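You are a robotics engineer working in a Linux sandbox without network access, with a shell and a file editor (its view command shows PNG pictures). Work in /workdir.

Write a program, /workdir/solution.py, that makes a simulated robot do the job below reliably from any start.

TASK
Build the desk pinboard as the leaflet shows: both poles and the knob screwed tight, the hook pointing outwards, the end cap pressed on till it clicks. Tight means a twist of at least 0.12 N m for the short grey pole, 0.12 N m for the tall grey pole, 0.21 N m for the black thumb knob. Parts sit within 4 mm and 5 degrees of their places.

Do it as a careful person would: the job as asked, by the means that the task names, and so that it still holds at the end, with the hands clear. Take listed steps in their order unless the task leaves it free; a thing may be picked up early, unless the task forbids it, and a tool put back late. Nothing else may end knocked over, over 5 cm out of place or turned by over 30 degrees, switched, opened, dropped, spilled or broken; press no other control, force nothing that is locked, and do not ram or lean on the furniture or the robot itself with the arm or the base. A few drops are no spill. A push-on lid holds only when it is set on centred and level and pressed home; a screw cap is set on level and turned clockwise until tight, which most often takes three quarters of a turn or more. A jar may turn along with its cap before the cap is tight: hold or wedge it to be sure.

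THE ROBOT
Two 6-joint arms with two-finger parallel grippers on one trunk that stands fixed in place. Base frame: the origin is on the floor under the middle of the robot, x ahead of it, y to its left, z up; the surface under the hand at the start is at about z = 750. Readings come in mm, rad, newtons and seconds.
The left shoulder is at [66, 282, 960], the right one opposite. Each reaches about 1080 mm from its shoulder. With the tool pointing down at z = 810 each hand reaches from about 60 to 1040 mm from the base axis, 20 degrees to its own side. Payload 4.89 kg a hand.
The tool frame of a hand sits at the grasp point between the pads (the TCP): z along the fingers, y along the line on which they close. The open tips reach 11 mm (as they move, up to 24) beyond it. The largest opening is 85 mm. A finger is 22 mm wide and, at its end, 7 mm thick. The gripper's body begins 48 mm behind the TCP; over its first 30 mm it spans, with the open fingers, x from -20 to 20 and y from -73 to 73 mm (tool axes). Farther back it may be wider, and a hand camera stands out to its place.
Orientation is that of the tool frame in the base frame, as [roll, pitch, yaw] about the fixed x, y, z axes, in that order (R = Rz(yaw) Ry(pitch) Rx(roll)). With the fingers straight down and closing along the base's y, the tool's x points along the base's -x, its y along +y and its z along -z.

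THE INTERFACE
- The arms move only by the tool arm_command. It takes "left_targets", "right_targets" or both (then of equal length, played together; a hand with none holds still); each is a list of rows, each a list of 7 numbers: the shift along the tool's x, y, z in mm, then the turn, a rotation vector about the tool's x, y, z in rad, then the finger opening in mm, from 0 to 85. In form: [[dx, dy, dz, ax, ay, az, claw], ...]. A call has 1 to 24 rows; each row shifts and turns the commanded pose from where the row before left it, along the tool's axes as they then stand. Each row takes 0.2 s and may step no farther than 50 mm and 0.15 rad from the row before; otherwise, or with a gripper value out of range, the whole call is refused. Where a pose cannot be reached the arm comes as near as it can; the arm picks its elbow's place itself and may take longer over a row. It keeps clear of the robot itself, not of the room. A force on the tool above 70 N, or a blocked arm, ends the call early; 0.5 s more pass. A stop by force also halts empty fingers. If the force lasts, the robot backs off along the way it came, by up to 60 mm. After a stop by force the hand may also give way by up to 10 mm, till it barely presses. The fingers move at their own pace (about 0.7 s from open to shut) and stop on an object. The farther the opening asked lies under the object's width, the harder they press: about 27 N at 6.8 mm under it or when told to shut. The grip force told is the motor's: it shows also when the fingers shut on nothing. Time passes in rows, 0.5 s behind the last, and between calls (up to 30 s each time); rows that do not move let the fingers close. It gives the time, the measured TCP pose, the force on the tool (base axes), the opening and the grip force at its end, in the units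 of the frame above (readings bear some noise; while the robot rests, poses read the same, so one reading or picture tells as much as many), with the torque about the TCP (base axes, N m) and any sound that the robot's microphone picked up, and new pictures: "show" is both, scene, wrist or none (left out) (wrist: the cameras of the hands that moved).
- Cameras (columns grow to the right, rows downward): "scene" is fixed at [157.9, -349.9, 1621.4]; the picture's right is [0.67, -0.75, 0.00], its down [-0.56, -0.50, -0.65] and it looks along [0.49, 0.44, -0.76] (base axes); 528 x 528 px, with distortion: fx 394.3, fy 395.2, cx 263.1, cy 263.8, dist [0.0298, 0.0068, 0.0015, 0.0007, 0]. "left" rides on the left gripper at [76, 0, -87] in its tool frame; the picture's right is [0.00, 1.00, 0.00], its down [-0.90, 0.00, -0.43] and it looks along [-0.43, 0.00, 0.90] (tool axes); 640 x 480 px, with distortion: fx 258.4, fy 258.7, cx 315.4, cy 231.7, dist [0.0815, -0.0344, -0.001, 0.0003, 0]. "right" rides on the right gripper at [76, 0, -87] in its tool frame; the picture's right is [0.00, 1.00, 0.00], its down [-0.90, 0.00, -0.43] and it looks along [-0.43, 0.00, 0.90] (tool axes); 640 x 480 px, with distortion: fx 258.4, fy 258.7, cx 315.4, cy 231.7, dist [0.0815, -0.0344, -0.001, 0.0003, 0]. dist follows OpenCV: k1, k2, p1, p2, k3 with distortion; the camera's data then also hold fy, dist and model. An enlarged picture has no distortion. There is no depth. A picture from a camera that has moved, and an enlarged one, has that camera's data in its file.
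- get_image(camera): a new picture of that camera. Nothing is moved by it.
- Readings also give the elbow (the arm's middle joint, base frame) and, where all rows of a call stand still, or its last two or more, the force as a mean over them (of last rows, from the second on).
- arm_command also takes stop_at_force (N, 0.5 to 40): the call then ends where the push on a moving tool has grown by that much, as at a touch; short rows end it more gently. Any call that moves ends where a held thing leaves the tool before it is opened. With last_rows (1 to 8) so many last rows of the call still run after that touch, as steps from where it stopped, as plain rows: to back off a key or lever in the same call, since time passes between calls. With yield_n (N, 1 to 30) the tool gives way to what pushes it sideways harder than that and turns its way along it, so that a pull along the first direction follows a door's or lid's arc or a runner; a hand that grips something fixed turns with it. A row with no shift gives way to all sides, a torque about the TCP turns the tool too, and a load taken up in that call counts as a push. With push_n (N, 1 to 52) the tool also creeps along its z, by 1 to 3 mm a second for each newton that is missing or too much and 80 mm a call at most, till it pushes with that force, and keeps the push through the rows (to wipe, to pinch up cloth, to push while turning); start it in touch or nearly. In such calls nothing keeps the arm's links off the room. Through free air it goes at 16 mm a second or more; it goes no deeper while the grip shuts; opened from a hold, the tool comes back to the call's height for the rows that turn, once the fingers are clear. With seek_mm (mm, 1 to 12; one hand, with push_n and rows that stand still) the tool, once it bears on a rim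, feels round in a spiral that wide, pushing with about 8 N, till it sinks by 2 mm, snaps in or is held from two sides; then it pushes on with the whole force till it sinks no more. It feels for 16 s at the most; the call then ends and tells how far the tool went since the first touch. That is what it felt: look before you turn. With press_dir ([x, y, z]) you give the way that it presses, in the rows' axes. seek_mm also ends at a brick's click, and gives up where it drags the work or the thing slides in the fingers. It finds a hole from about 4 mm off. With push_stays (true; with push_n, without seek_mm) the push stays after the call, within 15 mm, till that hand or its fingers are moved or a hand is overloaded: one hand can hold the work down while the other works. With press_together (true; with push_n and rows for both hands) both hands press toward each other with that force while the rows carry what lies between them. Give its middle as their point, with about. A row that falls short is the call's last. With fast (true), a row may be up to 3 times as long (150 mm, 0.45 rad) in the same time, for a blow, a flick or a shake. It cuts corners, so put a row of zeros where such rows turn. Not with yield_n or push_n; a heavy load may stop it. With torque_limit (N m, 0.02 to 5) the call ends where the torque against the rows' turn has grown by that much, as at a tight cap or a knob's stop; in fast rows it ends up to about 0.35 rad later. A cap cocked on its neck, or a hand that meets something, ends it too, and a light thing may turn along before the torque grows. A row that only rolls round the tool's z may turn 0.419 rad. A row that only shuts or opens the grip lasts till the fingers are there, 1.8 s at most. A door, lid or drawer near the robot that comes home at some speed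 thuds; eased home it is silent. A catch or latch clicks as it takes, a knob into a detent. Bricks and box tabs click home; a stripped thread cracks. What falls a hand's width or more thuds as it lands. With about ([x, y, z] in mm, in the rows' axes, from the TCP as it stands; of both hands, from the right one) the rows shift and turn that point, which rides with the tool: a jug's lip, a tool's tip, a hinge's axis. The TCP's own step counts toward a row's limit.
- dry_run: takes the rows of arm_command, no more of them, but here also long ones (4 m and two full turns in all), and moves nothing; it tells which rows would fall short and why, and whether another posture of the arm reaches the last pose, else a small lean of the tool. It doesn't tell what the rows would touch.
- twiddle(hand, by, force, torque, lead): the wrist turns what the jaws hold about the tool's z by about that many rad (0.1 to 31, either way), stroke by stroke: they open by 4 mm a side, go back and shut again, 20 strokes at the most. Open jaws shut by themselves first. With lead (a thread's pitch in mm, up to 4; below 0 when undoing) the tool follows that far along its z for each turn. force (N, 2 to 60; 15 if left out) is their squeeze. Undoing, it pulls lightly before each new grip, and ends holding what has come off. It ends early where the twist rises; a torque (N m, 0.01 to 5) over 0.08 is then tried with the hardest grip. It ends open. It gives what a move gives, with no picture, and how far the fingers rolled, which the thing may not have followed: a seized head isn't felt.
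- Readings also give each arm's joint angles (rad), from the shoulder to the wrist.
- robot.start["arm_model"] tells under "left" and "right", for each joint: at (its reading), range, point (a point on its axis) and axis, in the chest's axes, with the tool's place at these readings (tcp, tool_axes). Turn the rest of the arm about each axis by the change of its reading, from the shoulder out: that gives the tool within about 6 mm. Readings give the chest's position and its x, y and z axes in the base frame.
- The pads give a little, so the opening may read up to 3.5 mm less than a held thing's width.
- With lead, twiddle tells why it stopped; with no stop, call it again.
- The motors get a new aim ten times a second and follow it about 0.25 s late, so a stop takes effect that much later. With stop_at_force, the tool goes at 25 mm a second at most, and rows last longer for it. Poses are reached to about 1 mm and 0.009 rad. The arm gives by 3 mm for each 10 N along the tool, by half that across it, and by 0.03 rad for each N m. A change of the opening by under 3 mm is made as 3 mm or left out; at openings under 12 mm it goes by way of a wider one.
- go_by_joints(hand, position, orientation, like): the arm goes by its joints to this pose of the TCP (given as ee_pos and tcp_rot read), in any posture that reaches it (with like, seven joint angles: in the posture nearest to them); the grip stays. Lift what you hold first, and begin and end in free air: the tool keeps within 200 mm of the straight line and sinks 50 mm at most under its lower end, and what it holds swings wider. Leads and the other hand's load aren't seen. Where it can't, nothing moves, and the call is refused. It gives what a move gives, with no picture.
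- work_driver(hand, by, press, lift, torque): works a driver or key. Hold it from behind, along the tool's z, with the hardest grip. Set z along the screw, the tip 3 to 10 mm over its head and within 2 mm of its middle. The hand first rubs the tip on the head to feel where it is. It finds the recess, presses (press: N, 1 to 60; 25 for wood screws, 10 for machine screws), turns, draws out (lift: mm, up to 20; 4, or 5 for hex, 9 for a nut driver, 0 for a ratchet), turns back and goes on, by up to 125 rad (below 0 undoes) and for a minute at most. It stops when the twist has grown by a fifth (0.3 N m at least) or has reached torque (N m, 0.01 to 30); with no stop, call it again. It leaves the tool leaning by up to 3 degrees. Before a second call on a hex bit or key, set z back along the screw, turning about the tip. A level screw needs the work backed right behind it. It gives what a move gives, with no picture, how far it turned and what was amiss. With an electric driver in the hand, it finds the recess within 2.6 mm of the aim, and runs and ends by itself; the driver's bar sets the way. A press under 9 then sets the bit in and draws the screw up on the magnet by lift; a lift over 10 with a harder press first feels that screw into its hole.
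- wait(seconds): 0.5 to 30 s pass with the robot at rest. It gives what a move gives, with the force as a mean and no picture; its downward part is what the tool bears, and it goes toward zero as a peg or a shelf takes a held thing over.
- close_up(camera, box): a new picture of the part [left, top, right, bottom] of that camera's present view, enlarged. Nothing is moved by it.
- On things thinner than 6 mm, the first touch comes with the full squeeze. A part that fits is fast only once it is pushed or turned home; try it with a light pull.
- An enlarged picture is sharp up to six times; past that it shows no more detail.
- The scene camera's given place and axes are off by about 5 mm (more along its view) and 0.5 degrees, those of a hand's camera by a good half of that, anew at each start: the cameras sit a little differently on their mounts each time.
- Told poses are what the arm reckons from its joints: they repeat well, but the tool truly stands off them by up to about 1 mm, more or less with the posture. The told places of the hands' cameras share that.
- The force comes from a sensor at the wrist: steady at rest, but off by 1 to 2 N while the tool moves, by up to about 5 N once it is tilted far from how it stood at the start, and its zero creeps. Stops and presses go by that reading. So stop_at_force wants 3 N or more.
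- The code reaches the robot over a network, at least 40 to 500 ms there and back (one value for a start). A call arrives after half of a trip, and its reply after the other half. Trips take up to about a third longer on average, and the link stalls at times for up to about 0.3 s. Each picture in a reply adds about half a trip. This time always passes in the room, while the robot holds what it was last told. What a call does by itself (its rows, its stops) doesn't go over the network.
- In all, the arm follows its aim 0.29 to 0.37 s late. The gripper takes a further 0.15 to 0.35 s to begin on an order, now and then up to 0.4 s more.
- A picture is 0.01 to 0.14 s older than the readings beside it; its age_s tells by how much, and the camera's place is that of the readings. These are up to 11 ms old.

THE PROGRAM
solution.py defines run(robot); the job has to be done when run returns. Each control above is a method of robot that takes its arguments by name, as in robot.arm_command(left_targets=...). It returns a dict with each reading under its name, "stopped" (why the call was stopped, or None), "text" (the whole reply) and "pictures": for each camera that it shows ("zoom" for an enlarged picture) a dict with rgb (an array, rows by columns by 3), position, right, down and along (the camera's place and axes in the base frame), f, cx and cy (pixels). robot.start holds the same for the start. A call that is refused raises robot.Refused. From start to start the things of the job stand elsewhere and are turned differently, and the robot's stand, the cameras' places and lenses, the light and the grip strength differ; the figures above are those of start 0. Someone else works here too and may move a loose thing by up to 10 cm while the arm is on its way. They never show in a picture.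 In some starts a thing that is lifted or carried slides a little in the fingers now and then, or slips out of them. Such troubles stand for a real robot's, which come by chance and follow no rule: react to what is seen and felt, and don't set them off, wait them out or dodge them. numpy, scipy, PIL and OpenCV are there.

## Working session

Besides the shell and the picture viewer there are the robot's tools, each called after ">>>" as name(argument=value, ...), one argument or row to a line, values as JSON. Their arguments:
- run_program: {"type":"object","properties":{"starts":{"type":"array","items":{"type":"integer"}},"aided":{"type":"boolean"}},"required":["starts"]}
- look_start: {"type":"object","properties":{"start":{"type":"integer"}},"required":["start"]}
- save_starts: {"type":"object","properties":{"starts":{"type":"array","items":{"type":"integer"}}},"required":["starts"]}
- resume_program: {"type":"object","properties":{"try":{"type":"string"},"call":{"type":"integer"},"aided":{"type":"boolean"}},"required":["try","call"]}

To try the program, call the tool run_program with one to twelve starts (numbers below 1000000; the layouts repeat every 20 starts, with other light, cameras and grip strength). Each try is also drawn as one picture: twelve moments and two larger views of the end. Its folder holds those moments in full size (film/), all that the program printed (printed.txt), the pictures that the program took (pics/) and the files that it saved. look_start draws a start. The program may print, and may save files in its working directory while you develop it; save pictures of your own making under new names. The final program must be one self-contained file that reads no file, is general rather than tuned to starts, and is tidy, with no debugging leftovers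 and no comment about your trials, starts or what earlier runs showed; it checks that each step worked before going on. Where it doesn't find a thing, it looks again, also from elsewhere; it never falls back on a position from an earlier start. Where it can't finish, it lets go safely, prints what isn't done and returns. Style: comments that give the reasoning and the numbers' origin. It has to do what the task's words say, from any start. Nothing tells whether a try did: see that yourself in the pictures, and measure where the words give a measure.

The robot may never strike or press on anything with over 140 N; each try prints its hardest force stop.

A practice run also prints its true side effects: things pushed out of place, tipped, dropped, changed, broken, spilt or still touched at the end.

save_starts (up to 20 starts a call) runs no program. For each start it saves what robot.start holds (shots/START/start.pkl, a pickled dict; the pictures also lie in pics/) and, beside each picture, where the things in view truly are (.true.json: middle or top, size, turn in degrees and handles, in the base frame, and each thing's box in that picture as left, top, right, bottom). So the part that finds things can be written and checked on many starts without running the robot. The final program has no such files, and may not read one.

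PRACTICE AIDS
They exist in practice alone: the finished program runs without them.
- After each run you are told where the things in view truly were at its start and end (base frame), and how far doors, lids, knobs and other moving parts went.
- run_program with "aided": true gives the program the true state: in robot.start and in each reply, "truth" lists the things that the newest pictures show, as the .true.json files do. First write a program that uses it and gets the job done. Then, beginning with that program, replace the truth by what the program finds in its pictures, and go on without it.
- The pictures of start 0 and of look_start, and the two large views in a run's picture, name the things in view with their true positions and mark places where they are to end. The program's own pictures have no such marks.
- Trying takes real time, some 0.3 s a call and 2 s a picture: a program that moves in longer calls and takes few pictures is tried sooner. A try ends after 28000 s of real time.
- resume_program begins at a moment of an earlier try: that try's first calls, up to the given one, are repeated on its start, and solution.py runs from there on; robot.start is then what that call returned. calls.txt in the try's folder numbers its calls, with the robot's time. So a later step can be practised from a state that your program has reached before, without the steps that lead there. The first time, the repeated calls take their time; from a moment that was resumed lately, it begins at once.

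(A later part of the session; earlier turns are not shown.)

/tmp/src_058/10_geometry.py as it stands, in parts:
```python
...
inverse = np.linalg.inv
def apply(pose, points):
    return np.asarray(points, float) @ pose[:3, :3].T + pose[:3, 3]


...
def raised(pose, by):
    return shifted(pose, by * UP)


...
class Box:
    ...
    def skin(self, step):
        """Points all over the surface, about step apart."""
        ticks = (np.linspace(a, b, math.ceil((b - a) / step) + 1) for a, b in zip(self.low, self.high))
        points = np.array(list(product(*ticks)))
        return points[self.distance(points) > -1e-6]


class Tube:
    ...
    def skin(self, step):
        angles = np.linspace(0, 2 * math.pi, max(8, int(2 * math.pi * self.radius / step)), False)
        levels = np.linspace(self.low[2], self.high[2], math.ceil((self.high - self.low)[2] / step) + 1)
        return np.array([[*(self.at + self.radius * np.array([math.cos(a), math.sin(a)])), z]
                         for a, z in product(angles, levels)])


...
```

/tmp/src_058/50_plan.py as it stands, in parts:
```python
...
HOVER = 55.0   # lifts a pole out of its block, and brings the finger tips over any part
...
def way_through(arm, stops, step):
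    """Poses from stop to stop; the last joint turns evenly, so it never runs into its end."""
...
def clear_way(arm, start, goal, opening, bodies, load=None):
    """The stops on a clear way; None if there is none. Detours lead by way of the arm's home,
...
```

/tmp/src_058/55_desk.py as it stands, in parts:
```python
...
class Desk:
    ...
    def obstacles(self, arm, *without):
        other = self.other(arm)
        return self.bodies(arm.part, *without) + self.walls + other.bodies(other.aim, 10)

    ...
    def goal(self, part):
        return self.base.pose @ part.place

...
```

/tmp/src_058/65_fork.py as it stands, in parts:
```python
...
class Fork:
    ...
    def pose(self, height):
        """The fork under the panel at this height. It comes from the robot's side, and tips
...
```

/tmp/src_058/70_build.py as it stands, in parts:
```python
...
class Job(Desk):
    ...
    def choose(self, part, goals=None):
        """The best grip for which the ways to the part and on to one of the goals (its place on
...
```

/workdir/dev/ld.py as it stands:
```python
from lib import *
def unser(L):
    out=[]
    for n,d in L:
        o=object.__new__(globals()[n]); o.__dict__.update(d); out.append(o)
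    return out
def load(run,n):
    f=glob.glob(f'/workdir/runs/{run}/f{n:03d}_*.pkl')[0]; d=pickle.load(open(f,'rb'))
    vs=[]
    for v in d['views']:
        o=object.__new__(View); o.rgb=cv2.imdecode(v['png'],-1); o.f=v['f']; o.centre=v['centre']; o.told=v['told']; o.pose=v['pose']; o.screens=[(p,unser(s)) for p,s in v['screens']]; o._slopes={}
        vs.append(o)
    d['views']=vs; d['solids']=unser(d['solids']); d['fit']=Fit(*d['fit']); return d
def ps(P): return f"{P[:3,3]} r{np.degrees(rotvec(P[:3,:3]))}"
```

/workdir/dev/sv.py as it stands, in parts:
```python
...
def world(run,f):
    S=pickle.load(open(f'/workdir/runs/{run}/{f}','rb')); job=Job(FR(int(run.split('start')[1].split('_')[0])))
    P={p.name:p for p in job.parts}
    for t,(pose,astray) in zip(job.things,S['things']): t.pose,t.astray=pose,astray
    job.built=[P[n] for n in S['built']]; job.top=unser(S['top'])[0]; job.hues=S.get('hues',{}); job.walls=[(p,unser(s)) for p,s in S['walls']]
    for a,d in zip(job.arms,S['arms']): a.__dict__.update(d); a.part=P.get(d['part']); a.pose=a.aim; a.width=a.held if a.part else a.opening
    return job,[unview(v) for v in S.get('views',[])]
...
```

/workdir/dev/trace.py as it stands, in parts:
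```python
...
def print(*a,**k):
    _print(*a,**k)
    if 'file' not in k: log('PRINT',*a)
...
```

>>> run_program(
  starts=[240,242,244,245,247,249],
)

```text
start 240: the program ran to its end; ended at 1736 s after 609 calls; force stops 0; side effects: none; picture: runs/058_start240/film.png
truly, at the start (base frame, mm): pinboard base middle [666.0, -25.0, 765.0], turned -89.0 degrees; pen ledge middle [519.0, 93.0, 760.0], turned -87.0 degrees; pink felt panel middle [776.0, 353.0, 816.0], turned -89.0 degrees; headset hook middle [889.0, 271.0, 761.0], turned 86.0 degrees; purple spacer middle [492.0, -196.0, 772.0], turned 110.0 degrees; small maple shelf middle [565.0, 354.0, 761.0], turned -70.0 degrees; teal pen cup middle [641.0, 504.0, 781.0], turned -143.0 degrees; short grey pole middle [654.0, -265.0, 828.0], turned -85.0 degrees; tall grey pole middle [660.0, -328.0, 857.0], turned -85.0 degrees; cream end cap middle [561.0, -156.0, 760.0], turned -77.0 degrees; black thumb knob middle [505.0, -131.0, 760.0], turned 168.0 degrees; pole block middle [657.0, -297.0, 768.0], turned -85.0 degrees; pinboard leaflet middle [817.0, -101.0, 895.0], turned -92.0 degrees; panel rest middle [776.0, 353.0, 764.0], turned -89.0 degrees; board wiper middle [560.0, -485.0, 760.0], turned 4.0 degrees
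truly, at the end (base frame, mm): pinboard base middle [667.0, -25.0, 765.0], turned -89.0 degrees; pen ledge middle [665.0, -24.0, 774.0], turned -89.0 degrees; pink felt panel middle [689.0, -25.0, 828.0], turned 91.0 degrees; headset hook middle [687.0, 134.0, 898.0], turned -89.0 degrees; purple spacer middle [693.0, -159.0, 910.0], turned 107.0 degrees; small maple shelf middle [693.0, -159.0, 944.0], turned -96.0 degrees; teal pen cup middle [649.0, 64.0, 799.0], turned 129.0 degrees; short grey pole middle [687.0, 111.0, 840.0], turned -16.0 degrees; tall grey pole middle [692.0, -159.0, 869.0], turned -68.0 degrees; cream end cap middle [687.0, 111.0, 914.0], turned -50.0 degrees; black thumb knob middle [692.0, -159.0, 966.0], turned 135.0 degrees
truly, parts that move: brown kit box lid turns from 90 (shut) to 0 (open) degrees: 0 at the start, 0 to 0 on the way, 0 at the end; brown kit box lid flap turns from 90 (shut) to 0 (open) degrees: 0 at the start, 0 to 0 on the way, 0 at the end
The pinboard is built.

start 242: the program ran to its end; ended at 1774 s after 667 calls; force stops 0; side effects: none; picture: runs/058_start242/film.png
truly, at the start (base frame, mm): pinboard base middle [570.0, 43.0, 765.0], turned -90.0 degrees; pen ledge middle [408.0, 71.0, 760.0], turned -90.0 degrees; pink felt panel middle [699.0, 357.0, 816.0], turned -93.0 degrees; headset hook middle [611.0, 403.0, 761.0], turned -129.0 degrees; purple spacer middle [721.0, -380.0, 772.0], turned -80.0 degrees; small maple shelf middle [453.0, 311.0, 761.0], turned 16.0 degrees; teal pen cup middle [588.0, 490.0, 781.0], turned -78.0 degrees; short grey pole middle [558.0, -287.0, 828.0], turned -97.0 degrees; tall grey pole middle [550.0, -351.0, 857.0], turned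 -97.0 degrees; cream end cap middle [574.0, -160.0, 760.0], turned -55.0 degrees; black thumb knob middle [489.0, -167.0, 760.0], turned 169.0 degrees; pinboard leaflet middle [739.0, -115.0, 895.0], turned -90.0 degrees; panel rest middle [699.0, 357.0, 764.0], turned -93.0 degrees; pole block middle [554.0, -319.0, 768.0], turned -97.0 degrees
truly, at the end (base frame, mm): pinboard base middle [570.0, 43.0, 765.0], turned -90.0 degrees; pen ledge middle [567.0, 43.0, 774.0], turned -90.0 degrees; pink felt panel middle [594.0, 44.0, 828.0], turned 90.0 degrees; headset hook middle [594.0, 202.0, 898.0], turned -91.0 degrees; purple spacer middle [593.0, -92.0, 910.0], turned -118.0 degrees; small maple shelf middle [594.0, -92.0, 944.0], turned -7.0 degrees; teal pen cup middle [551.0, 131.0, 799.0], turned -137.0 degrees; short grey pole middle [593.0, 178.0, 840.0], turned -91.0 degrees; tall grey pole middle [593.0, -92.0, 869.0], turned -86.0 degrees; cream end cap middle [593.0, 178.0, 914.0], turned -2.0 degrees; black thumb knob middle [593.0, -92.0, 966.0], turned 163.0 degrees
truly, parts that move: brown kit box lid flap turns from 90 (shut) to 0 (open) degrees: 0 at the start, 0 to 0 on the way, 0 at the end
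The pinboard is built.

start 244: the program ran to its end; ended at 1721 s after 668 calls; force stops 0; side effects: none; picture: runs/058_start244/film.png
truly, at the start (base frame, mm): pinboard base middle [766.0, 142.0, 765.0], turned -87.0 degrees; pen ledge middle [623.0, 181.0, 760.0], turned 96.0 degrees; pink felt panel middle [932.0, 429.0, 816.0], turned -96.0 degrees; headset hook middle [668.0, 553.0, 761.0], turned 7.0 degrees; purple spacer middle [636.0, -39.0, 772.0], turned -50.0 degrees; small maple shelf middle [671.0, 423.0, 761.0], turned -81.0 degrees; teal pen cup middle [787.0, 543.0, 781.0], turned 108.0 degrees; short grey pole middle [789.0, -104.0, 828.0], turned -75.0 degrees; tall grey pole middle [806.0, -166.0, 857.0], turned -75.0 degrees; cream end cap middle [708.0, -155.0, 760.0], turned 85.0 degrees; black thumb knob middle [727.0, -274.0, 760.0], turned 68.0 degrees; pole block middle [798.0, -135.0, 768.0], turned -75.0 degrees; board wiper middle [660.0, -385.0, 760.0], turned 4.0 degrees; panel rest middle [932.0, 429.0, 764.0], turned -96.0 degrees; pinboard leaflet middle [947.0, 42.0, 895.0], turned -94.0 degrees
truly, at the end (base frame, mm): pinboard base middle [766.0, 142.0, 765.0], turned -87.0 degrees; pen ledge middle [764.0, 141.0, 774.0], turned -87.0 degrees; pink felt panel middle [790.0, 143.0, 828.0], turned 93.0 degrees; headset hook middle [780.0, 301.0, 898.0], turned -85.0 degrees; purple spacer middle [797.0, 9.0, 910.0], turned -50.0 degrees; small maple shelf middle [797.0, 8.0, 944.0], turned -100.0 degrees; teal pen cup middle [743.0, 227.0, 799.0], turned 93.0 degrees; short grey pole middle [782.0, 278.0, 840.0], turned -42.0 degrees; tall grey pole middle [796.0, 8.0, 869.0], turned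 -73.0 degrees; cream end cap middle [782.0, 278.0, 914.0], turned 116.0 degrees; black thumb knob middle [796.0, 8.0, 966.0], turned 68.0 degrees
truly, parts that move: brown kit box lid flap turns from 90 (shut) to 0 (open) degrees: 0 at the start, 0 to 0 on the way, 0 at the end; brown kit box lid turns from 90 (shut) to 0 (open) degrees: 0 at the start, 0 to 0 on the way, 0 at the end
The pinboard is built.

start 245: the program ran to its end; ended at 1996 s after 676 calls; force stops 0; side effects: none; picture: runs/058_start245/film.png
truly, at the start (base frame, mm): pinboard base middle [648.0, 74.0, 765.0], turned -90.0 degrees; pen ledge middle [529.0, 60.0, 760.0], turned -87.0 degrees; pink felt panel middle [828.0, 332.0, 816.0], turned -95.0 degrees; headset hook middle [690.0, 345.0, 761.0], turned -104.0 degrees; purple spacer middle [737.0, -130.0, 772.0], turned 174.0 degrees; small maple shelf middle [537.0, 348.0, 761.0], turned -10.0 degrees; teal pen cup middle [550.0, 510.0, 781.0], turned 102.0 degrees; short grey pole middle [679.0, -260.0, 828.0], turned -77.0 degrees; tall grey pole middle [693.0, -323.0, 857.0], turned -77.0 degrees; cream end cap middle [550.0, -348.0, 760.0], turned -154.0 degrees; black thumb knob middle [570.0, -160.0, 760.0], turned -142.0 degrees; pinboard leaflet middle [845.0, -133.0, 895.0], turned -91.0 degrees; pole block middle [686.0, -291.0, 768.0], turned -77.0 degrees; yellow card pack middle [700.0, -485.0, 760.0], turned -6.0 degrees; board wiper middle [560.0, -485.0, 760.0], turned 4.0 degrees; panel rest middle [828.0, 332.0, 764.0], turned -95.0 degrees
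truly, at the end (base frame, mm): pinboard base middle [648.0, 74.0, 765.0], turned -90.0 degrees; pen ledge middle [645.0, 74.0, 774.0], turned -90.0 degrees; pink felt panel middle [672.0, 75.0, 828.0], turned 90.0 degrees; headset hook middle [669.0, 233.0, 898.0], turned -88.0 degrees; purple spacer middle [673.0, -61.0, 910.0], turned 171.0 degrees; small maple shelf middle [673.0, -61.0, 944.0], turned -40.0 degrees; teal pen cup middle [630.0, 163.0, 799.0], turned 14.0 degrees; short grey pole middle [670.0, 210.0, 840.0], turned -17.0 degrees; tall grey pole middle [672.0, -60.0, 869.0], turned -63.0 degrees; cream end cap middle [670.0, 210.0, 914.0], turned -110.0 degrees; black thumb knob middle [672.0, -60.0, 966.0], turned -163.0 degrees
truly, parts that move: brown kit box lid flap turns from 90 (shut) to 0 (open) degrees: 0 at the start, 0 to 0 on the way, 0 at the end; brown kit box left lid wing turns from 90 (shut) to 0 (open) degrees: 0 at the start, 0 to 0 on the way, 0 at the end
Setback: the shelf is no longer where it was
The pinboard is built.

start 247: the program ran to its end; ended at 1853 s after 702 calls; force stops 0; side effects: none; picture: runs/058_start247/film.png
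truly, at the start (base frame, mm): pinboard base middle [761.0, 55.0, 765.0], turned -86.0 degrees; pen ledge middle [624.0, 85.0, 760.0], turned -91.0 degrees; pink felt panel middle [922.0, 345.0, 816.0], turned -93.0 degrees; headset hook middle [754.0, 451.0, 761.0], turned 95.0 degrees; purple spacer middle [703.0, -386.0, 772.0], turned 61.0 degrees; small maple shelf middle [604.0, 352.0, 761.0], turned 29.0 degrees; teal pen cup middle [664.0, 513.0, 781.0], turned -123.0 degrees; short grey pole middle [671.0, -177.0, 828.0], turned -95.0 degrees; tall grey pole middle [665.0, -240.0, 857.0], turned -95.0 degrees; cream end cap middle [592.0, -174.0, 760.0], turned -146.0 degrees; black thumb knob middle [586.0, -230.0, 760.0], turned 89.0 degrees; pole block middle [668.0, -209.0, 768.0], turned -95.0 degrees; board wiper middle [660.0, -485.0, 760.0], turned 4.0 degrees; panel rest middle [922.0, 345.0, 764.0], turned -93.0 degrees; yellow card pack middle [800.0, -485.0, 760.0], turned -6.0 degrees; pinboard leaflet middle [930.0, -54.0, 895.0], turned -94.0 degrees
truly, at the end (base frame, mm): pinboard base middle [761.0, 55.0, 765.0], turned -86.0 degrees; pen ledge middle [758.0, 55.0, 774.0], turned -87.0 degrees; pink felt panel middle [785.0, 57.0, 828.0], turned 94.0 degrees; headset hook middle [774.0, 215.0, 898.0], turned -86.0 degrees; purple spacer middle [793.0, -78.0, 910.0], turned 106.0 degrees; small maple shelf middle [794.0, -78.0, 944.0], turned -5.0 degrees; teal pen cup middle [738.0, 142.0, 799.0], turned 178.0 degrees; short grey pole middle [776.0, 191.0, 840.0], turned -59.0 degrees; tall grey pole middle [793.0, -78.0, 869.0], turned -100.0 degrees; cream end cap middle [776.0, 191.0, 914.0], turned -100.0 degrees; black thumb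 knob middle [793.0, -78.0, 966.0], turned 84.0 degrees
truly, parts that move: brown kit box lid turns from 90 (shut) to 0 (open) degrees: 0 at the start, 0 to 0 on the way, 0 at the end; brown kit box lid flap turns from 90 (shut) to 0 (open) degrees: 0 at the start, 0 to 0 on the way, 0 at the end
Setback: the ledge has slipped out of its grip
Setback: the spacer has slipped out of its grip
The pinboard is built.

start 249: the program ran to its end; ended at 2082 s after 839 calls; force stops 0; side effects: none; picture: runs/058_start249/film.png
truly, at the start (base frame, mm): pinboard base middle [659.0, 45.0, 765.0], turned -89.0 degrees; pen ledge middle [517.0, 31.0, 760.0], turned -90.0 degrees; pink felt panel middle [817.0, 330.0, 816.0], turned -99.0 degrees; headset hook middle [713.0, 322.0, 761.0], turned -106.0 degrees; purple spacer middle [688.0, -183.0, 772.0], turned 112.0 degrees; small maple shelf middle [556.0, 386.0, 761.0], turned 83.0 degrees; teal pen cup middle [628.0, 499.0, 781.0], turned 46.0 degrees; short grey pole middle [701.0, -290.0, 828.0], turned -93.0 degrees; tall grey pole middle [698.0, -354.0, 857.0], turned -93.0 degrees; cream end cap middle [488.0, -193.0, 760.0], turned 104.0 degrees; black thumb knob middle [501.0, -397.0, 760.0], turned 160.0 degrees; pole block middle [700.0, -322.0, 768.0], turned -93.0 degrees; panel rest middle [817.0, 330.0, 764.0], turned -99.0 degrees; board wiper middle [560.0, -485.0, 760.0], turned 4.0 degrees; pinboard leaflet middle [843.0, -152.0, 895.0], turned -91.0 degrees; yellow card pack middle [700.0, -485.0, 760.0], turned -6.0 degrees
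truly, at the end (base frame, mm): pinboard base middle [659.0, 45.0, 765.0], turned -89.0 degrees; pen ledge middle [656.0, 45.0, 774.0], turned -89.0 degrees; pink felt panel middle [682.0, 45.0, 828.0], turned 91.0 degrees; headset hook middle [678.0, 203.0, 898.0], turned -89.0 degrees; purple spacer middle [685.0, -90.0, 910.0], turned 117.0 degrees; small maple shelf middle [685.0, -90.0, 944.0], turned 40.0 degrees; teal pen cup middle [639.0, 133.0, 799.0], turned -25.0 degrees; short grey pole middle [679.0, 180.0, 840.0], turned -105.0 degrees; tall grey pole middle [685.0, -89.0, 869.0], turned -76.0 degrees; cream end cap middle [679.0, 180.0, 914.0], turned -69.0 degrees; black thumb knob middle [685.0, -89.0, 966.0], turned 163.0 degrees
truly, parts that move: brown kit box lid flap turns from 90 (shut) to 0 (open) degrees: 0 at the start, 0 to 0 on the way, 0 at the end; brown kit box lid turns from 90 (shut) to 0 (open) degrees: 0 at the start, 0 to 0 on the way, 0 at the end; brown kit box left lid wing turns from 90 (shut) to 0 (open) degrees: 0 at the start, 0 to 0 on the way, 0 at the end
Setback: the end cap has slipped out of its grip
Setback: the end cap is not seen where it should be
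Setback: the end cap cannot be brought there as it is held
Setback: the knob is no longer where it was
The pinboard is built.
```

View /workdir/runs/058_start249/film.png

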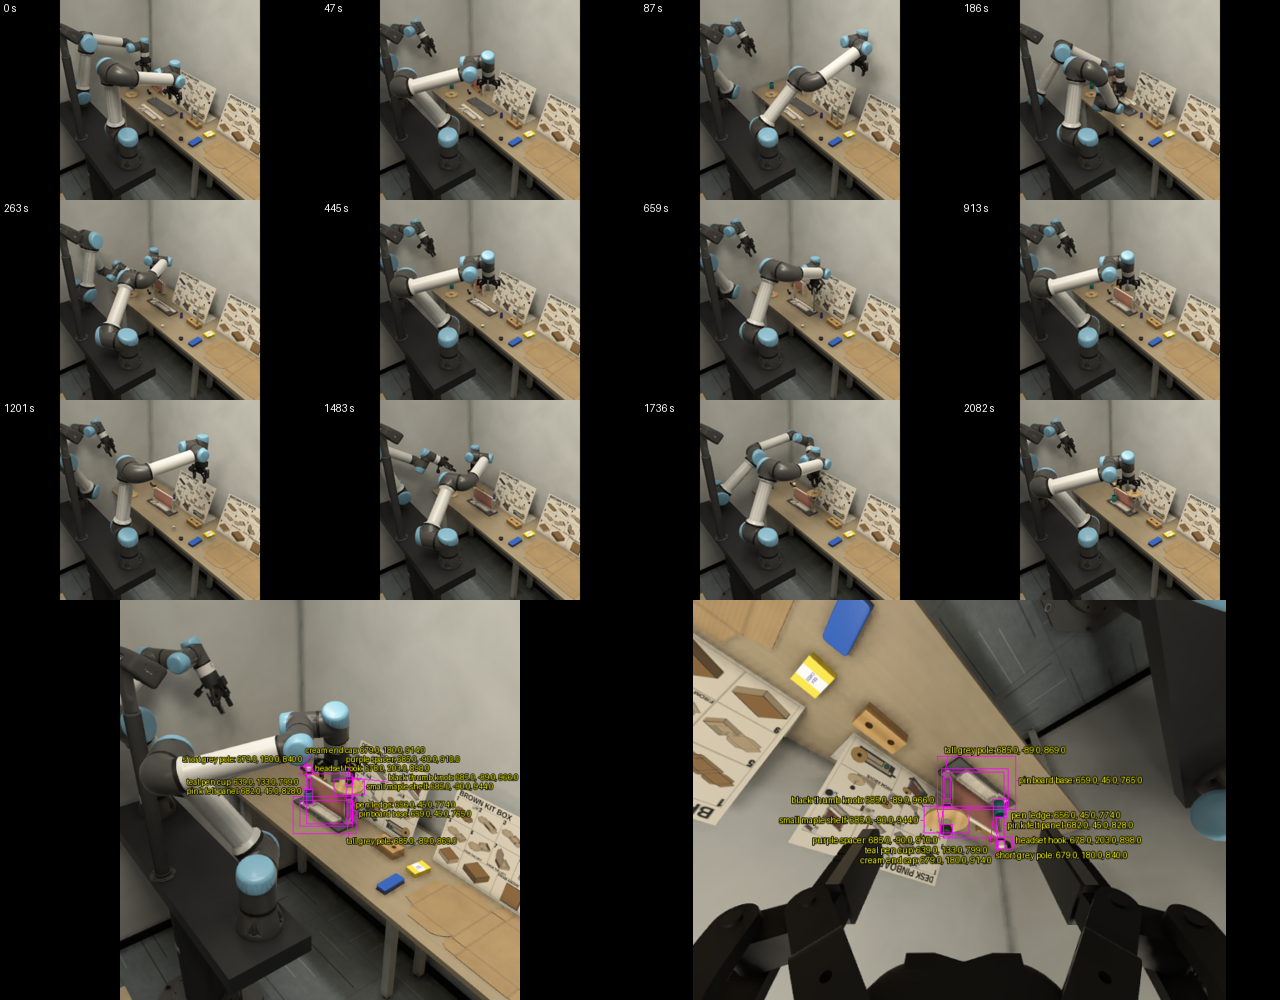

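```bash
cd /workdir && cat dev/ends.py; ls runs/058_start249; cmp solution.py /tmp/plain_058.py
```

```text
import numpy as np,math
# nominal middles in the board's frame (origin between the studs), from the kit's dimensions
N=dict(ledge=(0,-26.15,774),panel=(0,0,828),hook=(-135-23.1,0,898.5),spacer=(135,0,910.6),shelf=(135,0,944.5),cup=(-88,-41,799),short=(-135,0,840.5),tall=(135,0,868.8),cap=(-135,0,913.8),knob=(135,0,966.2))
for line in open('/workdir/dev/ends.txt'):
    f=[list(map(float,p.split())) for p in line.split('|')]
    s,bx,by,yaw=f[0]; a=math.radians(yaw); R=np.array([[math.cos(a),-math.sin(a)],[math.sin(a),math.cos(a)]])
    o=np.array([bx,by])+R@[0,23.3]
    errs={n:float(np.linalg.norm(np.r_[(np.array(p[:2])-o)@R,p[2]]-N[n])) for n,p in zip(N,f[1:])}
    w=max(errs,key=errs.get)
    print(int(s),'worst',w,round(errs[w],1),'mm | ledge',f[1][3]-yaw,'panel',(f[2][3]-yaw+90)%180-90,'hook',f[3][3]-yaw,'deg')
calls.txt
film
film.png
pics
printed.txt
solution.py
```

>>> run_program(
  starts=[253,255,256,258,241,243],
)

```text
start 253: the program ran to its end; ended at 1634 s after 620 calls; force stops 0; side effects: none; picture: runs/059_start253/film.png
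truly, at the start (base frame, mm): pinboard base middle [699.0, 68.0, 765.0], turned -89.0 degrees; pen ledge middle [576.0, 46.0, 760.0], turned -89.0 degrees; pink felt panel middle [860.0, 411.0, 816.0], turned -94.0 degrees; headset hook middle [723.0, 588.0, 761.0], turned -176.0 degrees; purple spacer middle [666.0, -357.0, 772.0], turned -180.0 degrees; small maple shelf middle [698.0, 368.0, 761.0], turned 77.0 degrees; teal pen cup middle [783.0, 503.0, 781.0], turned -134.0 degrees; short grey pole middle [618.0, -188.0, 828.0], turned -61.0 degrees; tall grey pole middle [649.0, -244.0, 857.0], turned -61.0 degrees; cream end cap middle [591.0, -333.0, 760.0], turned 90.0 degrees; black thumb knob middle [764.0, -156.0, 760.0], turned 0.0 degrees; panel rest middle [860.0, 411.0, 764.0], turned -94.0 degrees; pole block middle [633.0, -216.0, 768.0], turned -61.0 degrees; board wiper middle [610.0, -435.0, 760.0], turned 4.0 degrees; yellow card pack middle [750.0, -435.0, 760.0], turned -6.0 degrees; pinboard leaflet middle [887.0, 34.0, 895.0], turned -88.0 degrees
truly, at the end (base frame, mm): pinboard base middle [699.0, 68.0, 765.0], turned -89.0 degrees; pen ledge middle [697.0, 67.0, 774.0], turned -89.0 degrees; pink felt panel middle [723.0, 69.0, 828.0], turned 91.0 degrees; headset hook middle [720.0, 227.0, 898.0], turned -89.0 degrees; purple spacer middle [726.0, -67.0, 910.0], turned 168.0 degrees; small maple shelf middle [725.0, -67.0, 944.0], turned 38.0 degrees; teal pen cup middle [680.0, 155.0, 799.0], turned 179.0 degrees; short grey pole middle [719.0, 203.0, 840.0], turned -44.0 degrees; tall grey pole middle [726.0, -67.0, 869.0], turned -57.0 degrees; cream end cap middle [719.0, 203.0, 914.0], turned 129.0 degrees; black thumb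 knob middle [726.0, -67.0, 966.0], turned -109.0 degrees
truly, parts that move: brown kit box lid flap turns from 90 (shut) to 0 (open) degrees: 0 at the start, 0 to 0 on the way, 0 at the end; brown kit box lid turns from 90 (shut) to 0 (open) degrees: 0 at the start, 0 to 0 on the way, 0 at the end; brown kit box left lid wing turns from 90 (shut) to 0 (open) degrees: 0 at the start, 0 to 0 on the way, 0 at the end
The pinboard is built.

start 255: the program ran to its end; ended at 2042 s after 776 calls; force stops 0; side effects: none; picture: runs/059_start255/film.png
truly, at the start (base frame, mm): pinboard base middle [722.0, 104.0, 765.0], turned -82.0 degrees; pen ledge middle [583.0, 110.0, 760.0], turned -91.0 degrees; pink felt panel middle [807.0, 445.0, 816.0], turned -90.0 degrees; headset hook middle [709.0, 393.0, 761.0], turned 175.0 degrees; purple spacer middle [585.0, -264.0, 772.0], turned 86.0 degrees; small maple shelf middle [592.0, 363.0, 761.0], turned -92.0 degrees; teal pen cup middle [893.0, 414.0, 781.0], turned -43.0 degrees; short grey pole middle [737.0, -122.0, 828.0], turned -104.0 degrees; tall grey pole middle [721.0, -184.0, 857.0], turned -104.0 degrees; cream end cap middle [639.0, -303.0, 760.0], turned -31.0 degrees; black thumb knob middle [608.0, -214.0, 760.0], turned -19.0 degrees; pole block middle [729.0, -153.0, 768.0], turned -104.0 degrees; pinboard leaflet middle [897.0, -45.0, 895.0], turned -94.0 degrees; board wiper middle [610.0, -385.0, 760.0], turned 4.0 degrees; yellow card pack middle [750.0, -385.0, 760.0], turned -6.0 degrees; panel rest middle [807.0, 445.0, 764.0], turned -90.0 degrees
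truly, at the end (base frame, mm): pinboard base middle [722.0, 104.0, 765.0], turned -82.0 degrees; pen ledge middle [719.0, 103.0, 774.0], turned -82.0 degrees; pink felt panel middle [745.0, 107.0, 828.0], turned 98.0 degrees; headset hook middle [723.0, 264.0, 898.0], turned -82.0 degrees; purple spacer middle [764.0, -27.0, 910.0], turned 140.0 degrees; small maple shelf middle [765.0, -26.0, 944.0], turned -135.0 degrees; teal pen cup middle [693.0, 189.0, 799.0], turned -41.0 degrees; short grey pole middle [726.0, 241.0, 840.0], turned -54.0 degrees; tall grey pole middle [764.0, -26.0, 869.0], turned -102.0 degrees; cream end cap middle [726.0, 241.0, 914.0], turned 9.0 degrees; black thumb knob middle [764.0, -26.0, 966.0], turned -124.0 degrees
truly, parts that move: brown kit box lid turns from 90 (shut) to 0 (open) degrees: 0 at the start, 0 to 0 on the way, 0 at the end; brown kit box lid flap turns from 90 (shut) to 0 (open) degrees: 0 at the start, 0 to 0 on the way, 0 at the end; brown kit box left lid wing turns from 90 (shut) to 0 (open) degrees: 0 at the start, 0 to 0 on the way, 0 at the end
Setback: the tall pole has slipped out of its grip
Setback: the fingers did not close on the shelf
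Setback: the knob has slipped out of its grip
The pinboard is built.

start 256: the program ran to its end; ended at 1590 s after 630 calls; force stops 0; side effects: pb spacer on the floor; picture: runs/059_start256/film.png
truly, at the start (base frame, mm): pinboard base middle [757.0, 154.0, 765.0], turned -87.0 degrees; pen ledge middle [622.0, 141.0, 760.0], turned -95.0 degrees; pink felt panel middle [886.0, 455.0, 816.0], turned -89.0 degrees; headset hook middle [645.0, 622.0, 761.0], turned 22.0 degrees; purple spacer middle [598.0, -310.0, 772.0], turned 112.0 degrees; small maple shelf middle [688.0, 470.0, 761.0], turned -116.0 degrees; teal pen cup middle [784.0, 638.0, 781.0], turned -112.0 degrees; short grey pole middle [742.0, -132.0, 828.0], turned -119.0 degrees; tall grey pole middle [711.0, -188.0, 857.0], turned -119.0 degrees; cream end cap middle [709.0, -320.0, 760.0], turned -1.0 degrees; black thumb knob middle [690.0, -53.0, 760.0], turned -19.0 degrees; pole block middle [727.0, -160.0, 768.0], turned -119.0 degrees; board wiper middle [660.0, -385.0, 760.0], turned 4.0 degrees; pinboard leaflet middle [904.0, 44.0, 895.0], turned -89.0 degrees
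truly, at the end (base frame, mm): pinboard base middle [756.0, 154.0, 765.0], turned -87.0 degrees; pen ledge middle [753.0, 153.0, 774.0], turned -87.0 degrees; pink felt panel middle [780.0, 155.0, 828.0], turned 93.0 degrees; headset hook middle [645.0, 622.0, 761.0], turned 22.0 degrees; purple spacer middle [310.0, -196.0, 12.0], turned 85.0 degrees; small maple shelf middle [688.0, 470.0, 761.0], turned -116.0 degrees; teal pen cup middle [784.0, 638.0, 781.0], turned -112.0 degrees; short grey pole middle [773.0, 290.0, 840.0], turned -47.0 degrees; tall grey pole middle [786.0, 20.0, 869.0], turned -114.0 degrees; cream end cap middle [709.0, -320.0, 760.0], turned -1.0 degrees; black thumb knob middle [690.0, -53.0, 760.0], turned -19.0 degrees
truly, parts that move: brown kit box lid turns from 90 (shut) to 0 (open) degrees: 0 at the start, 0 to 0 on the way, 0 at the end; brown kit box lid flap turns from 90 (shut) to 0 (open) degrees: 0 at the start, 0 to 0 on the way, 0 at the end; brown kit box left lid wing turns from 90 (shut) to 0 (open) degrees: 0 at the start, 0 to 0 on the way, 0 at the end
Setback: the spacer has slipped out of its grip
Setback: not found: spacer
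Setback: not found: spacer
Setback: not found: spacer
Setback: not found: spacer
Setback: not found: spacer
Giving up, as not found: spacer. Not done: spacer, hook, end cap, shelf, knob, cup.

start 258: the program ran to its end; ended at 1840 s after 636 calls; force stops 0; side effects: none; picture: runs/059_start258/film.png
truly, at the start (base frame, mm): pinboard base middle [735.0, 113.0, 765.0], turned -95.0 degrees; pen ledge middle [587.0, 135.0, 760.0], turned -94.0 degrees; pink felt panel middle [867.0, 421.0, 816.0], turned -98.0 degrees; headset hook middle [742.0, 505.0, 761.0], turned -103.0 degrees; purple spacer middle [716.0, -120.0, 772.0], turned 167.0 degrees; small maple shelf middle [595.0, 497.0, 761.0], turned -28.0 degrees; teal pen cup middle [765.0, 610.0, 781.0], turned -66.0 degrees; short grey pole middle [774.0, -200.0, 828.0], turned -106.0 degrees; tall grey pole middle [756.0, -262.0, 857.0], turned -106.0 degrees; cream end cap middle [641.0, -118.0, 760.0], turned -19.0 degrees; black thumb knob middle [593.0, -190.0, 760.0], turned 170.0 degrees; pole block middle [765.0, -231.0, 768.0], turned -106.0 degrees; board wiper middle [610.0, -385.0, 760.0], turned 4.0 degrees; panel rest middle [867.0, 421.0, 764.0], turned -98.0 degrees
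truly, at the end (base frame, mm): pinboard base middle [735.0, 113.0, 765.0], turned -95.0 degrees; pen ledge middle [732.0, 113.0, 774.0], turned -95.0 degrees; pink felt panel middle [758.0, 111.0, 828.0], turned 85.0 degrees; headset hook middle [772.0, 269.0, 898.0], turned -95.0 degrees; purple spacer middle [747.0, -23.0, 910.0], turned -178.0 degrees; small maple shelf middle [747.0, -24.0, 944.0], turned -67.0 degrees; teal pen cup middle [725.0, 202.0, 799.0], turned -134.0 degrees; short grey pole middle [770.0, 245.0, 840.0], turned -68.0 degrees; tall grey pole middle [746.0, -23.0, 869.0], turned -86.0 degrees; cream end cap middle [770.0, 245.0, 914.0], turned 6.0 degrees; black thumb knob middle [746.0, -23.0, 966.0], turned 158.0 degrees
truly, parts that move: brown kit box lid turns from 90 (shut) to 0 (open) degrees: 0 at the start, 0 to 0 on the way, 0 at the end; brown kit box lid flap turns from 90 (shut) to 0 (open) degrees: 0 at the start, 0 to 0 on the way, 0 at the end
The pinboard is built.

start 241: the program ran to its end; ended at 1781 s after 696 calls; force stops 0; side effects: none; picture: runs/059_start241/film.png
truly, at the start (base frame, mm): pinboard base middle [550.0, 163.0, 765.0], turned -92.0 degrees; pen ledge middle [433.0, 171.0, 760.0], turned -89.0 degrees; pink felt panel middle [557.0, 499.0, 816.0], turned -95.0 degrees; headset hook middle [453.0, 614.0, 761.0], turned 72.0 degrees; purple spacer middle [644.0, 120.0, 772.0], turned 165.0 degrees; small maple shelf middle [407.0, 452.0, 761.0], turned -50.0 degrees; teal pen cup middle [722.0, 462.0, 781.0], turned -172.0 degrees; short grey pole middle [517.0, -201.0, 828.0], turned -70.0 degrees; tall grey pole middle [539.0, -261.0, 857.0], turned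 -70.0 degrees; cream end cap middle [562.0, -44.0, 760.0], turned 51.0 degrees; black thumb knob middle [547.0, -110.0, 760.0], turned 5.0 degrees; pinboard leaflet middle [759.0, 40.0, 895.0], turned -90.0 degrees; pole block middle [528.0, -231.0, 768.0], turned -70.0 degrees; panel rest middle [557.0, 499.0, 764.0], turned -95.0 degrees
truly, at the end (base frame, mm): pinboard base middle [550.0, 163.0, 765.0], turned -92.0 degrees; pen ledge middle [547.0, 164.0, 774.0], turned -92.0 degrees; pink felt panel middle [573.0, 163.0, 828.0], turned 88.0 degrees; headset hook middle [577.0, 321.0, 898.0], turned -91.0 degrees; purple spacer middle [570.0, 27.0, 910.0], turned 95.0 degrees; small maple shelf middle [569.0, 29.0, 944.0], turned -100.0 degrees; teal pen cup middle [535.0, 252.0, 799.0], turned 176.0 degrees; short grey pole middle [577.0, 298.0, 840.0], turned -34.0 degrees; tall grey pole middle [569.0, 28.0, 869.0], turned -58.0 degrees; cream end cap middle [577.0, 298.0, 914.0], turned 118.0 degrees; black thumb knob middle [569.0, 28.0, 966.0], turned 5.0 degrees; board wiper middle [460.0, -385.0, 760.0], turned 4.0 degrees
truly, parts that move: brown kit box lid flap turns from 90 (shut) to 0 (open) degrees: 0 at the start, 0 to 0 on the way, 0 at the end
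Setback: the end cap is no longer where it was
The pinboard is built.

start 243: the program ran to its end; ended at 1831 s after 656 calls; force stops 0; side effects: none; picture: runs/059_start243/film.png
truly, at the start (base frame, mm): pinboard base middle [689.0, -26.0, 765.0], turned -80.0 degrees; pen ledge middle [530.0, -54.0, 760.0], turned -84.0 degrees; pink felt panel middle [748.0, 347.0, 816.0], turned -100.0 degrees; headset hook middle [549.0, 497.0, 761.0], turned -86.0 degrees; purple spacer middle [548.0, -284.0, 772.0], turned -7.0 degrees; small maple shelf middle [573.0, 361.0, 761.0], turned 63.0 degrees; teal pen cup middle [872.0, 237.0, 781.0], turned 176.0 degrees; short grey pole middle [685.0, -263.0, 828.0], turned -90.0 degrees; tall grey pole middle [685.0, -327.0, 857.0], turned -90.0 degrees; cream end cap middle [577.0, -332.0, 760.0], turned -85.0 degrees; black thumb knob middle [756.0, -368.0, 760.0], turned 64.0 degrees; pole block middle [685.0, -295.0, 768.0], turned -90.0 degrees; yellow card pack middle [700.0, -485.0, 760.0], turned -6.0 degrees; pinboard leaflet middle [859.0, -60.0, 895.0], turned -90.0 degrees; board wiper middle [560.0, -485.0, 760.0], turned 4.0 degrees; brown kit box lid flap middle [640.0, -582.0, 751.0], turned to 0.0 degrees (shut 90.0, open 0.0)
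truly, at the end (base frame, mm): pinboard base middle [690.0, -27.0, 765.0], turned -80.0 degrees; pen ledge middle [687.0, -27.0, 774.0], turned -80.0 degrees; pink felt panel middle [713.0, -23.0, 828.0], turned 100.0 degrees; headset hook middle [684.0, 134.0, 898.0], turned -80.0 degrees; purple spacer middle [736.0, -155.0, 910.0], turned 0.0 degrees; small maple shelf middle [736.0, -155.0, 944.0], turned 33.0 degrees; teal pen cup middle [657.0, 57.0, 799.0], turned -169.0 degrees; short grey pole middle [689.0, 110.0, 840.0], turned -111.0 degrees; tall grey pole middle [736.0, -155.0, 869.0], turned -87.0 degrees; cream end cap middle [689.0, 110.0, 914.0], turned -57.0 degrees; black thumb knob middle [736.0, -155.0, 966.0], turned 66.0 degrees
truly, parts that move: brown kit box lid flap turns from 90 (shut) to 0 (open) degrees: 0 at the start, 0 to 0 on the way, 0 at the end; brown kit box left lid wing turns from 90 (shut) to 0 (open) degrees: 0 at the start, 0 to 0 on the way, 0 at the end; brown kit box right lid wing turns from 90 (shut) to 0 (open) degrees: 0 at the start, 0 to 0 on the way, 0 at the end
Setback: the hook has slipped out of its grip
The pinboard is built.
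```

View /workdir/runs/059_start256/film.png

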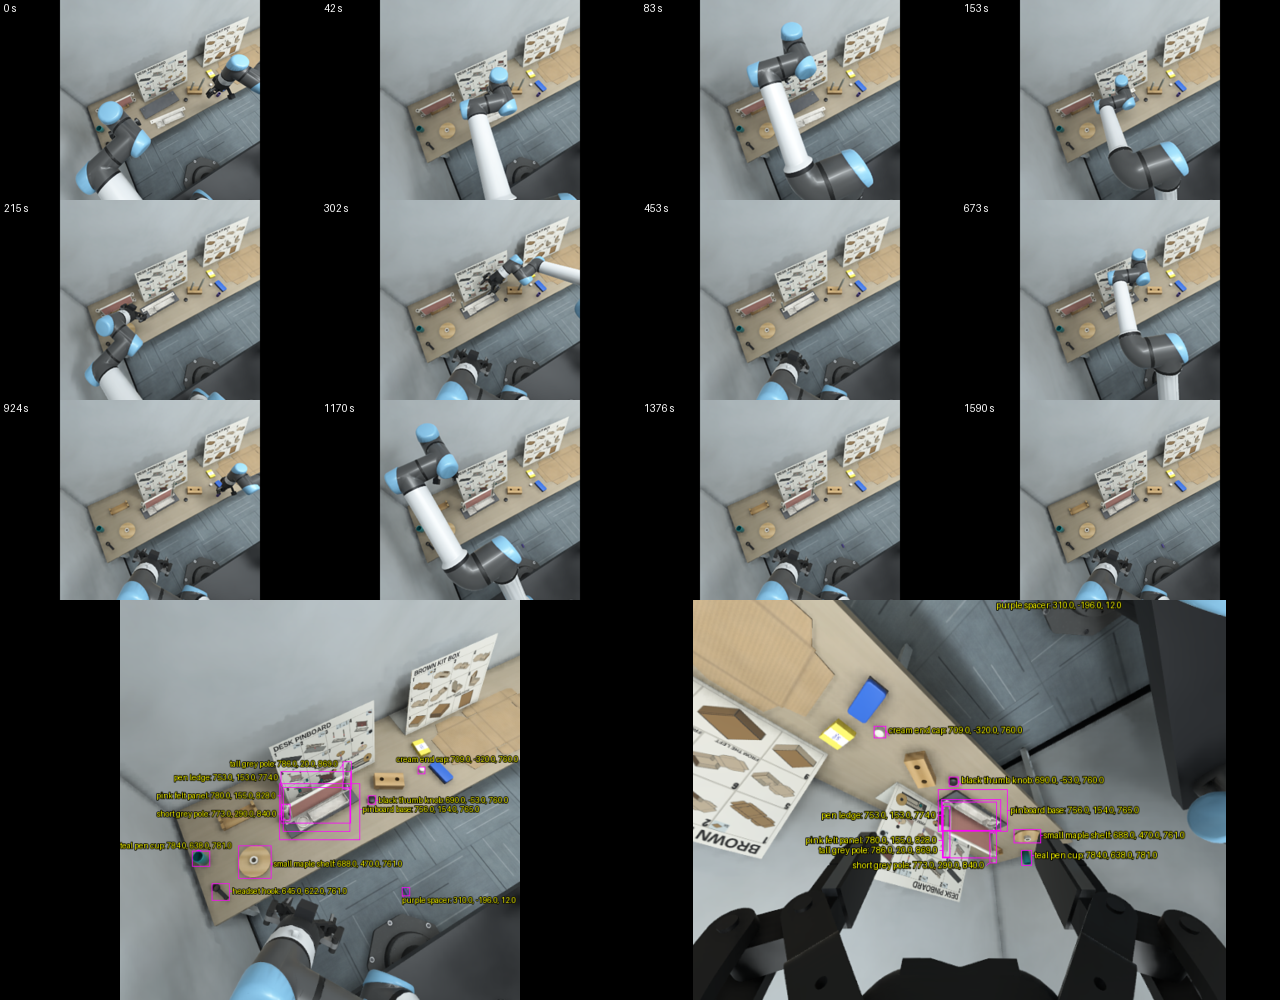

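```bash
cd /workdir
cat > dev/ends.txt <<'E'
240 667 -25 -89|665 -24 774 -89|689 -25 828 91|687 134 898 -89|693 -159 910|693 -159 944|649 64 799|687 111 840|692 -159 869|687 111 914|692 -159 966
242 570 43 -90|567 43 774 -90|594 44 828 90|594 202 898 -91|593 -92 910|594 -92 944|551 131 799|593 178 840|593 -92 869|593 178 914|593 -92 966
244 766 142 -87|764 141 774 -87|790 143 828 93|780 301 898 -85|797 9 910|797 8 944|743 227 799|782 278 840|796 8 869|782 278 914|796 8 966
245 648 74 -90|645 74 774 -90|672 75 828 90|669 233 898 -88|673 -61 910|673 -61 944|630 163 799|670 210 840|672 -60 869|670 210 914|672 -60 966
247 761 55 -86|758 55 774 -87|785 57 828 94|774 215 898 -86|793 -78 910|794 -78 944|738 142 799|776 191 840|793 -78 869|776 191 914|793 -78 966
249 659 45 -89|656 45 774 -89|682 45 828 91|678 203 898 -89|685 -90 910|685 -90 944|639 133 799|679 180 840|685 -89 869|679 180 914|685 -89 966
253 699 68 -89|697 67 774 -89|723 69 828 91|720 227 898 -89|726 -67 910|725 -67 944|680 155 799|719 203 840|726 -67 869|719 203 914|726 -67 966
255 722 104 -82|719 103 774 -82|745 107 828 98|723 264 898 -82|764 -27 910|765 -26 944|693 189 799|726 241 840|764 -26 869|726 241 914|764 -26 966
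258 735 113 -95|732 113 774 -95|758 111 828 85|772 269 898 -95|747 -23 910|747 -24 944|725 202 799|770 245 840|746 -23 869|770 245 914|746 -23 966
241 550 163 -92|547 164 774 -92|573 163 828 88|577 321 898 -91|570 27 910|569 29 944|535 252 799|577 298 840|569 28 869|577 298 914|569 28 966
243 690 -27 -80|687 -27 774 -80|713 -23 828 100|684 134 898 -80|736 -155 910|736 -155 944|657 57 799|689 110 840|736 -155 869|689 110 914|736 -155 966
E
python dev/ends.py; cat dev/calls.py; awk '{printf "%s:%s:%s ", $1,$2,substr($4,1,3)} NR%20==0{print ""}' runs/059_start256/calls.txt | sed -n 14,20p; ls runs/059_start256/film
```

```text
240 worst cup 1.8 mm | ledge 0.0 panel 0.0 hook 0.0 deg
242 worst cup 1.3 mm | ledge 0.0 panel 0.0 hook -1.0 deg
244 worst cup 2.1 mm | ledge 0.0 panel 0.0 hook 2.0 deg
245 worst hook 2.5 mm | ledge 0.0 panel 0.0 hook 2.0 deg
247 worst short 1.3 mm | ledge -1.0 panel 0.0 hook 0.0 deg
249 worst hook 1.7 mm | ledge 0.0 panel 0.0 hook 0.0 deg
253 worst spacer 1.5 mm | ledge 0.0 panel 0.0 hook 0.0 deg
255 worst shelf 1.3 mm | ledge 0.0 panel 0.0 hook 0.0 deg
258 worst spacer 1.0 mm | ledge 0.0 panel 0.0 hook 0.0 deg
241 worst hook 2.0 mm | ledge 0.0 panel 0.0 hook 1.0 deg
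243 worst hook 2.0 mm | ledge 0.0 panel 0.0 hook 0.0 deg
"""calls of a plain run with the camera places of its pictures: calls.py RUN from to"""
import sys,glob,json
run=sys.argv[1]; a,b=int(sys.argv[2]),int(sys.argv[3])
L=[l.split() for l in open(f'/workdir/runs/{run}/calls.txt')]
fs=sorted(glob.glob(f'/workdir/runs/{run}/pics/*_zoom.json'),key=lambda f:int(f.split('/')[-1].split('_')[0]))
m={int(c[0]):f for c,f in zip([l for l in L if l[3]=='close_up'],fs)}
t=0
for l in L:
    k=int(l[0])
    if a<=k<=b:
        if k in m:
            d=json.load(open(m[k])); print(f"  {k} pic {m[k].split('/')[-1][:-10]} {d['position']} along {[round(v,2) for v in d['along']]} f{d['f']:.0f}")
        else: print(k,l[1],' '.join(l[3:])[:60],f'(+{float(l[1])-t:.1f})',end=' | ')
    t=float(l[1])
261:758.8:arm 262:760.6:arm 263:763.1:arm 264:767.4:arm 265:767.5:clo 266:767.7:clo 267:768.7:clo 268:773.0:arm 269:773.2:clo 270:773.4:clo 271:774.4:clo 272:778.9:arm 273:779.0:clo 274:779.2:clo 275:780.2:clo 276:784.4:arm 277:784.6:clo 278:784.8:clo 279:785.7:clo 280:789.9:arm 
281:792.9:arm 282:795.4:arm 283:797.4:arm 284:799.2:arm 285:800.8:arm 286:801.8:arm 287:807.5:arm 288:808.5:arm 289:808.6:clo 290:812.3:arm 291:812.4:clo 292:818.7:arm 293:821.7:arm 294:821.9:clo 295:826.6:arm 296:832.2:arm 297:835.2:arm 298:835.4:clo 299:838.8:arm 300:843.4:arm 
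301:843.5:clo 302:845.5:arm 303:847.3:arm 304:850.7:arm 305:854.0:arm 306:856.0:arm 307:857.6:arm 308:859.2:arm 309:860.8:arm 310:864.9:arm 311:867.1:arm 312:872.0:arm 313:873.6:arm 314:876.4:arm 315:880.6:arm 316:882.2:arm 317:885.9:arm 318:887.7:arm 319:889.5:arm 320:893.9:arm 
321:896.3:arm 322:900.6:arm 323:900.7:clo 324:901.0:clo 325:902.3:clo 326:906.1:arm 327:906.2:clo 328:906.5:clo 329:907.6:clo 330:913.0:arm 331:918.8:arm 332:922.4:arm 333:922.5:clo 334:923.9:arm 335:926.9:arm 336:928.9:arm 337:930.9:arm 338:935.0:arm 339:936.2:wai 340:937.3:wai 
341:940.6:arm 342:943.0:arm 343:946.2:arm 344:946.3:clo 345:948.2:arm 346:948.3:clo 347:950.9:arm 348:951.1:clo 349:952.7:arm 350:952.9:clo 351:956.1:arm 352:959.9:arm 353:960.0:clo 354:961.7:arm 355:961.8:clo 356:964.3:arm 357:964.4:clo 358:966.0:arm 359:966.2:clo 360:968.8:arm 
361:969.0:clo 362:972.3:arm 363:986.2:arm 364:986.4:clo 365:988.6:arm 366:988.8:clo 367:991.2:arm 368:991.4:clo 369:993.4:arm 370:993.6:clo 371:997.4:arm 372:1000.1:arm 373:1000.3:clo 374:1002.3:arm 375:1002.5:clo 376:1004.9:arm 377:1005.1:clo 378:1007.3:arm 379:1007.5:clo 380:1010.1:arm 
381:1010.2:clo 382:1013.4:arm 383:1035.8:arm 384:1036.0:clo 385:1037.4:arm 386:1037.5:clo 387:1041.2:arm 388:1045.2:arm 389:1045.3:clo 390:1047.0:arm 391:1047.1:clo 392:1049.4:arm 393:1049.5:clo 394:1051.2:arm 395:1051.3:clo 396:1054.2:arm 397:1054.3:clo 398:1058.2:arm 399:1077.0:wai 400:1078.2:wai 
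00_0s.png
01_42s.png
02_83s.png
03_153s.png
04_215s.png
05_302s.png
06_453s.png
07_673s.png
08_924s.png
09_1170s.png
10_1376s.png
11_1590s.png
```

```bash
cd /workdir && python dev/rebuild.py 059_start256 4 && python dev/calls.py 059_start256 330 345 && cat > dev/t8.py <<'E'
from sv import *
job,_=world('059_start256','rebuilt.pkl'); p=job.parts[4]
for a in job.arms: a.aim=a.pose=a.home; a.opening=a.width=85.
c=job.choose(p); arm=c.arm
print('desk',job.top.low,job.top.high,arm.hand)
first,last=raised(c.pose@c.grip,HOVER),raised(c.goal@c.grip,p.over)
stops=clear_way(arm,first,last,c.width,job.obstacles(arm,p),apply(inverse(c.grip),skin(p.solids,12)))
for k,P in enumerate(way_through(arm,stops,25)): print(k,(P@inverse(c.grip))[:3,3].round())
E
python dev/t8.py
```

```text
[6, 7, 13, 15, 17, 20, 24, 26, 30, 32, 36, 39, 43, 45, 50, 52, 54, 57, 61, 63, 65, 68, 70, 76, 81]
rough [1032.  674.  750.]
cal 0.3560662741635087 [0.07 1.25 0.96]
cal 0.37740205572698915 [-1.3  -0.31  2.66]
fine [1026.43  678.09  750.  ] missing ['panel rest']
330 913.0 arm_command (+5.4) | 331 918.8 arm_command (+5.8) | 332 922.4 arm_command (+3.6) |   333 pic 378 [522.6, -303.9, 935.6] along [0.43, -0.03, -0.9] f1495
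334 923.9 arm_command (+1.4) | 335 926.9 arm_command (+3.0) | 336 928.9 arm_command (+2.0) | 337 930.9 arm_command (+2.0) | 338 935.0 arm_command (+4.1) | 339 936.2 wait (+1.2) | 340 937.3 wait (+1.1) | 341 940.6 arm_command (+3.3) | 342 943.0 arm_command (+2.4) | 343 946.2 arm_command (+3.2) |   344 pic 390 [658.8, 448.9, 1286.8] along [0.43, -0.0, -0.9] f421
345 948.2 arm_command (+1.9) | desk [  548. -1070.   750.] [1026.43  678.09  750.  ] right
0 [ 598. -310.  829.]
1 [ 598. -310.  853.]
2 [ 598. -310.  877.]
3 [ 598. -310.  901.]
4 [ 598. -310.  925.]
5 [ 598. -310.  949.]
6 [ 598. -310.  973.]
7 [ 598. -310.  997.]
8 [ 598. -310. 1020.]
9 [ 610. -289. 1020.]
10 [ 622. -267. 1020.]
11 [ 633. -245. 1020.]
12 [ 645. -224. 1020.]
13 [ 657. -202. 1020.]
14 [ 669. -180. 1020.]
15 [ 681. -159. 1020.]
16 [ 693. -137. 1020.]
17 [ 705. -116. 1020.]
18 [ 716.  -94. 1020.]
19 [ 728.  -72. 1020.]
20 [ 740.  -51. 1020.]
21 [ 752.  -29. 1020.]
22 [ 764.   -7. 1020.]
23 [ 776.   14. 1020.]
24 [ 780.   17. 1000.]
25 [784.  19. 980.]
```

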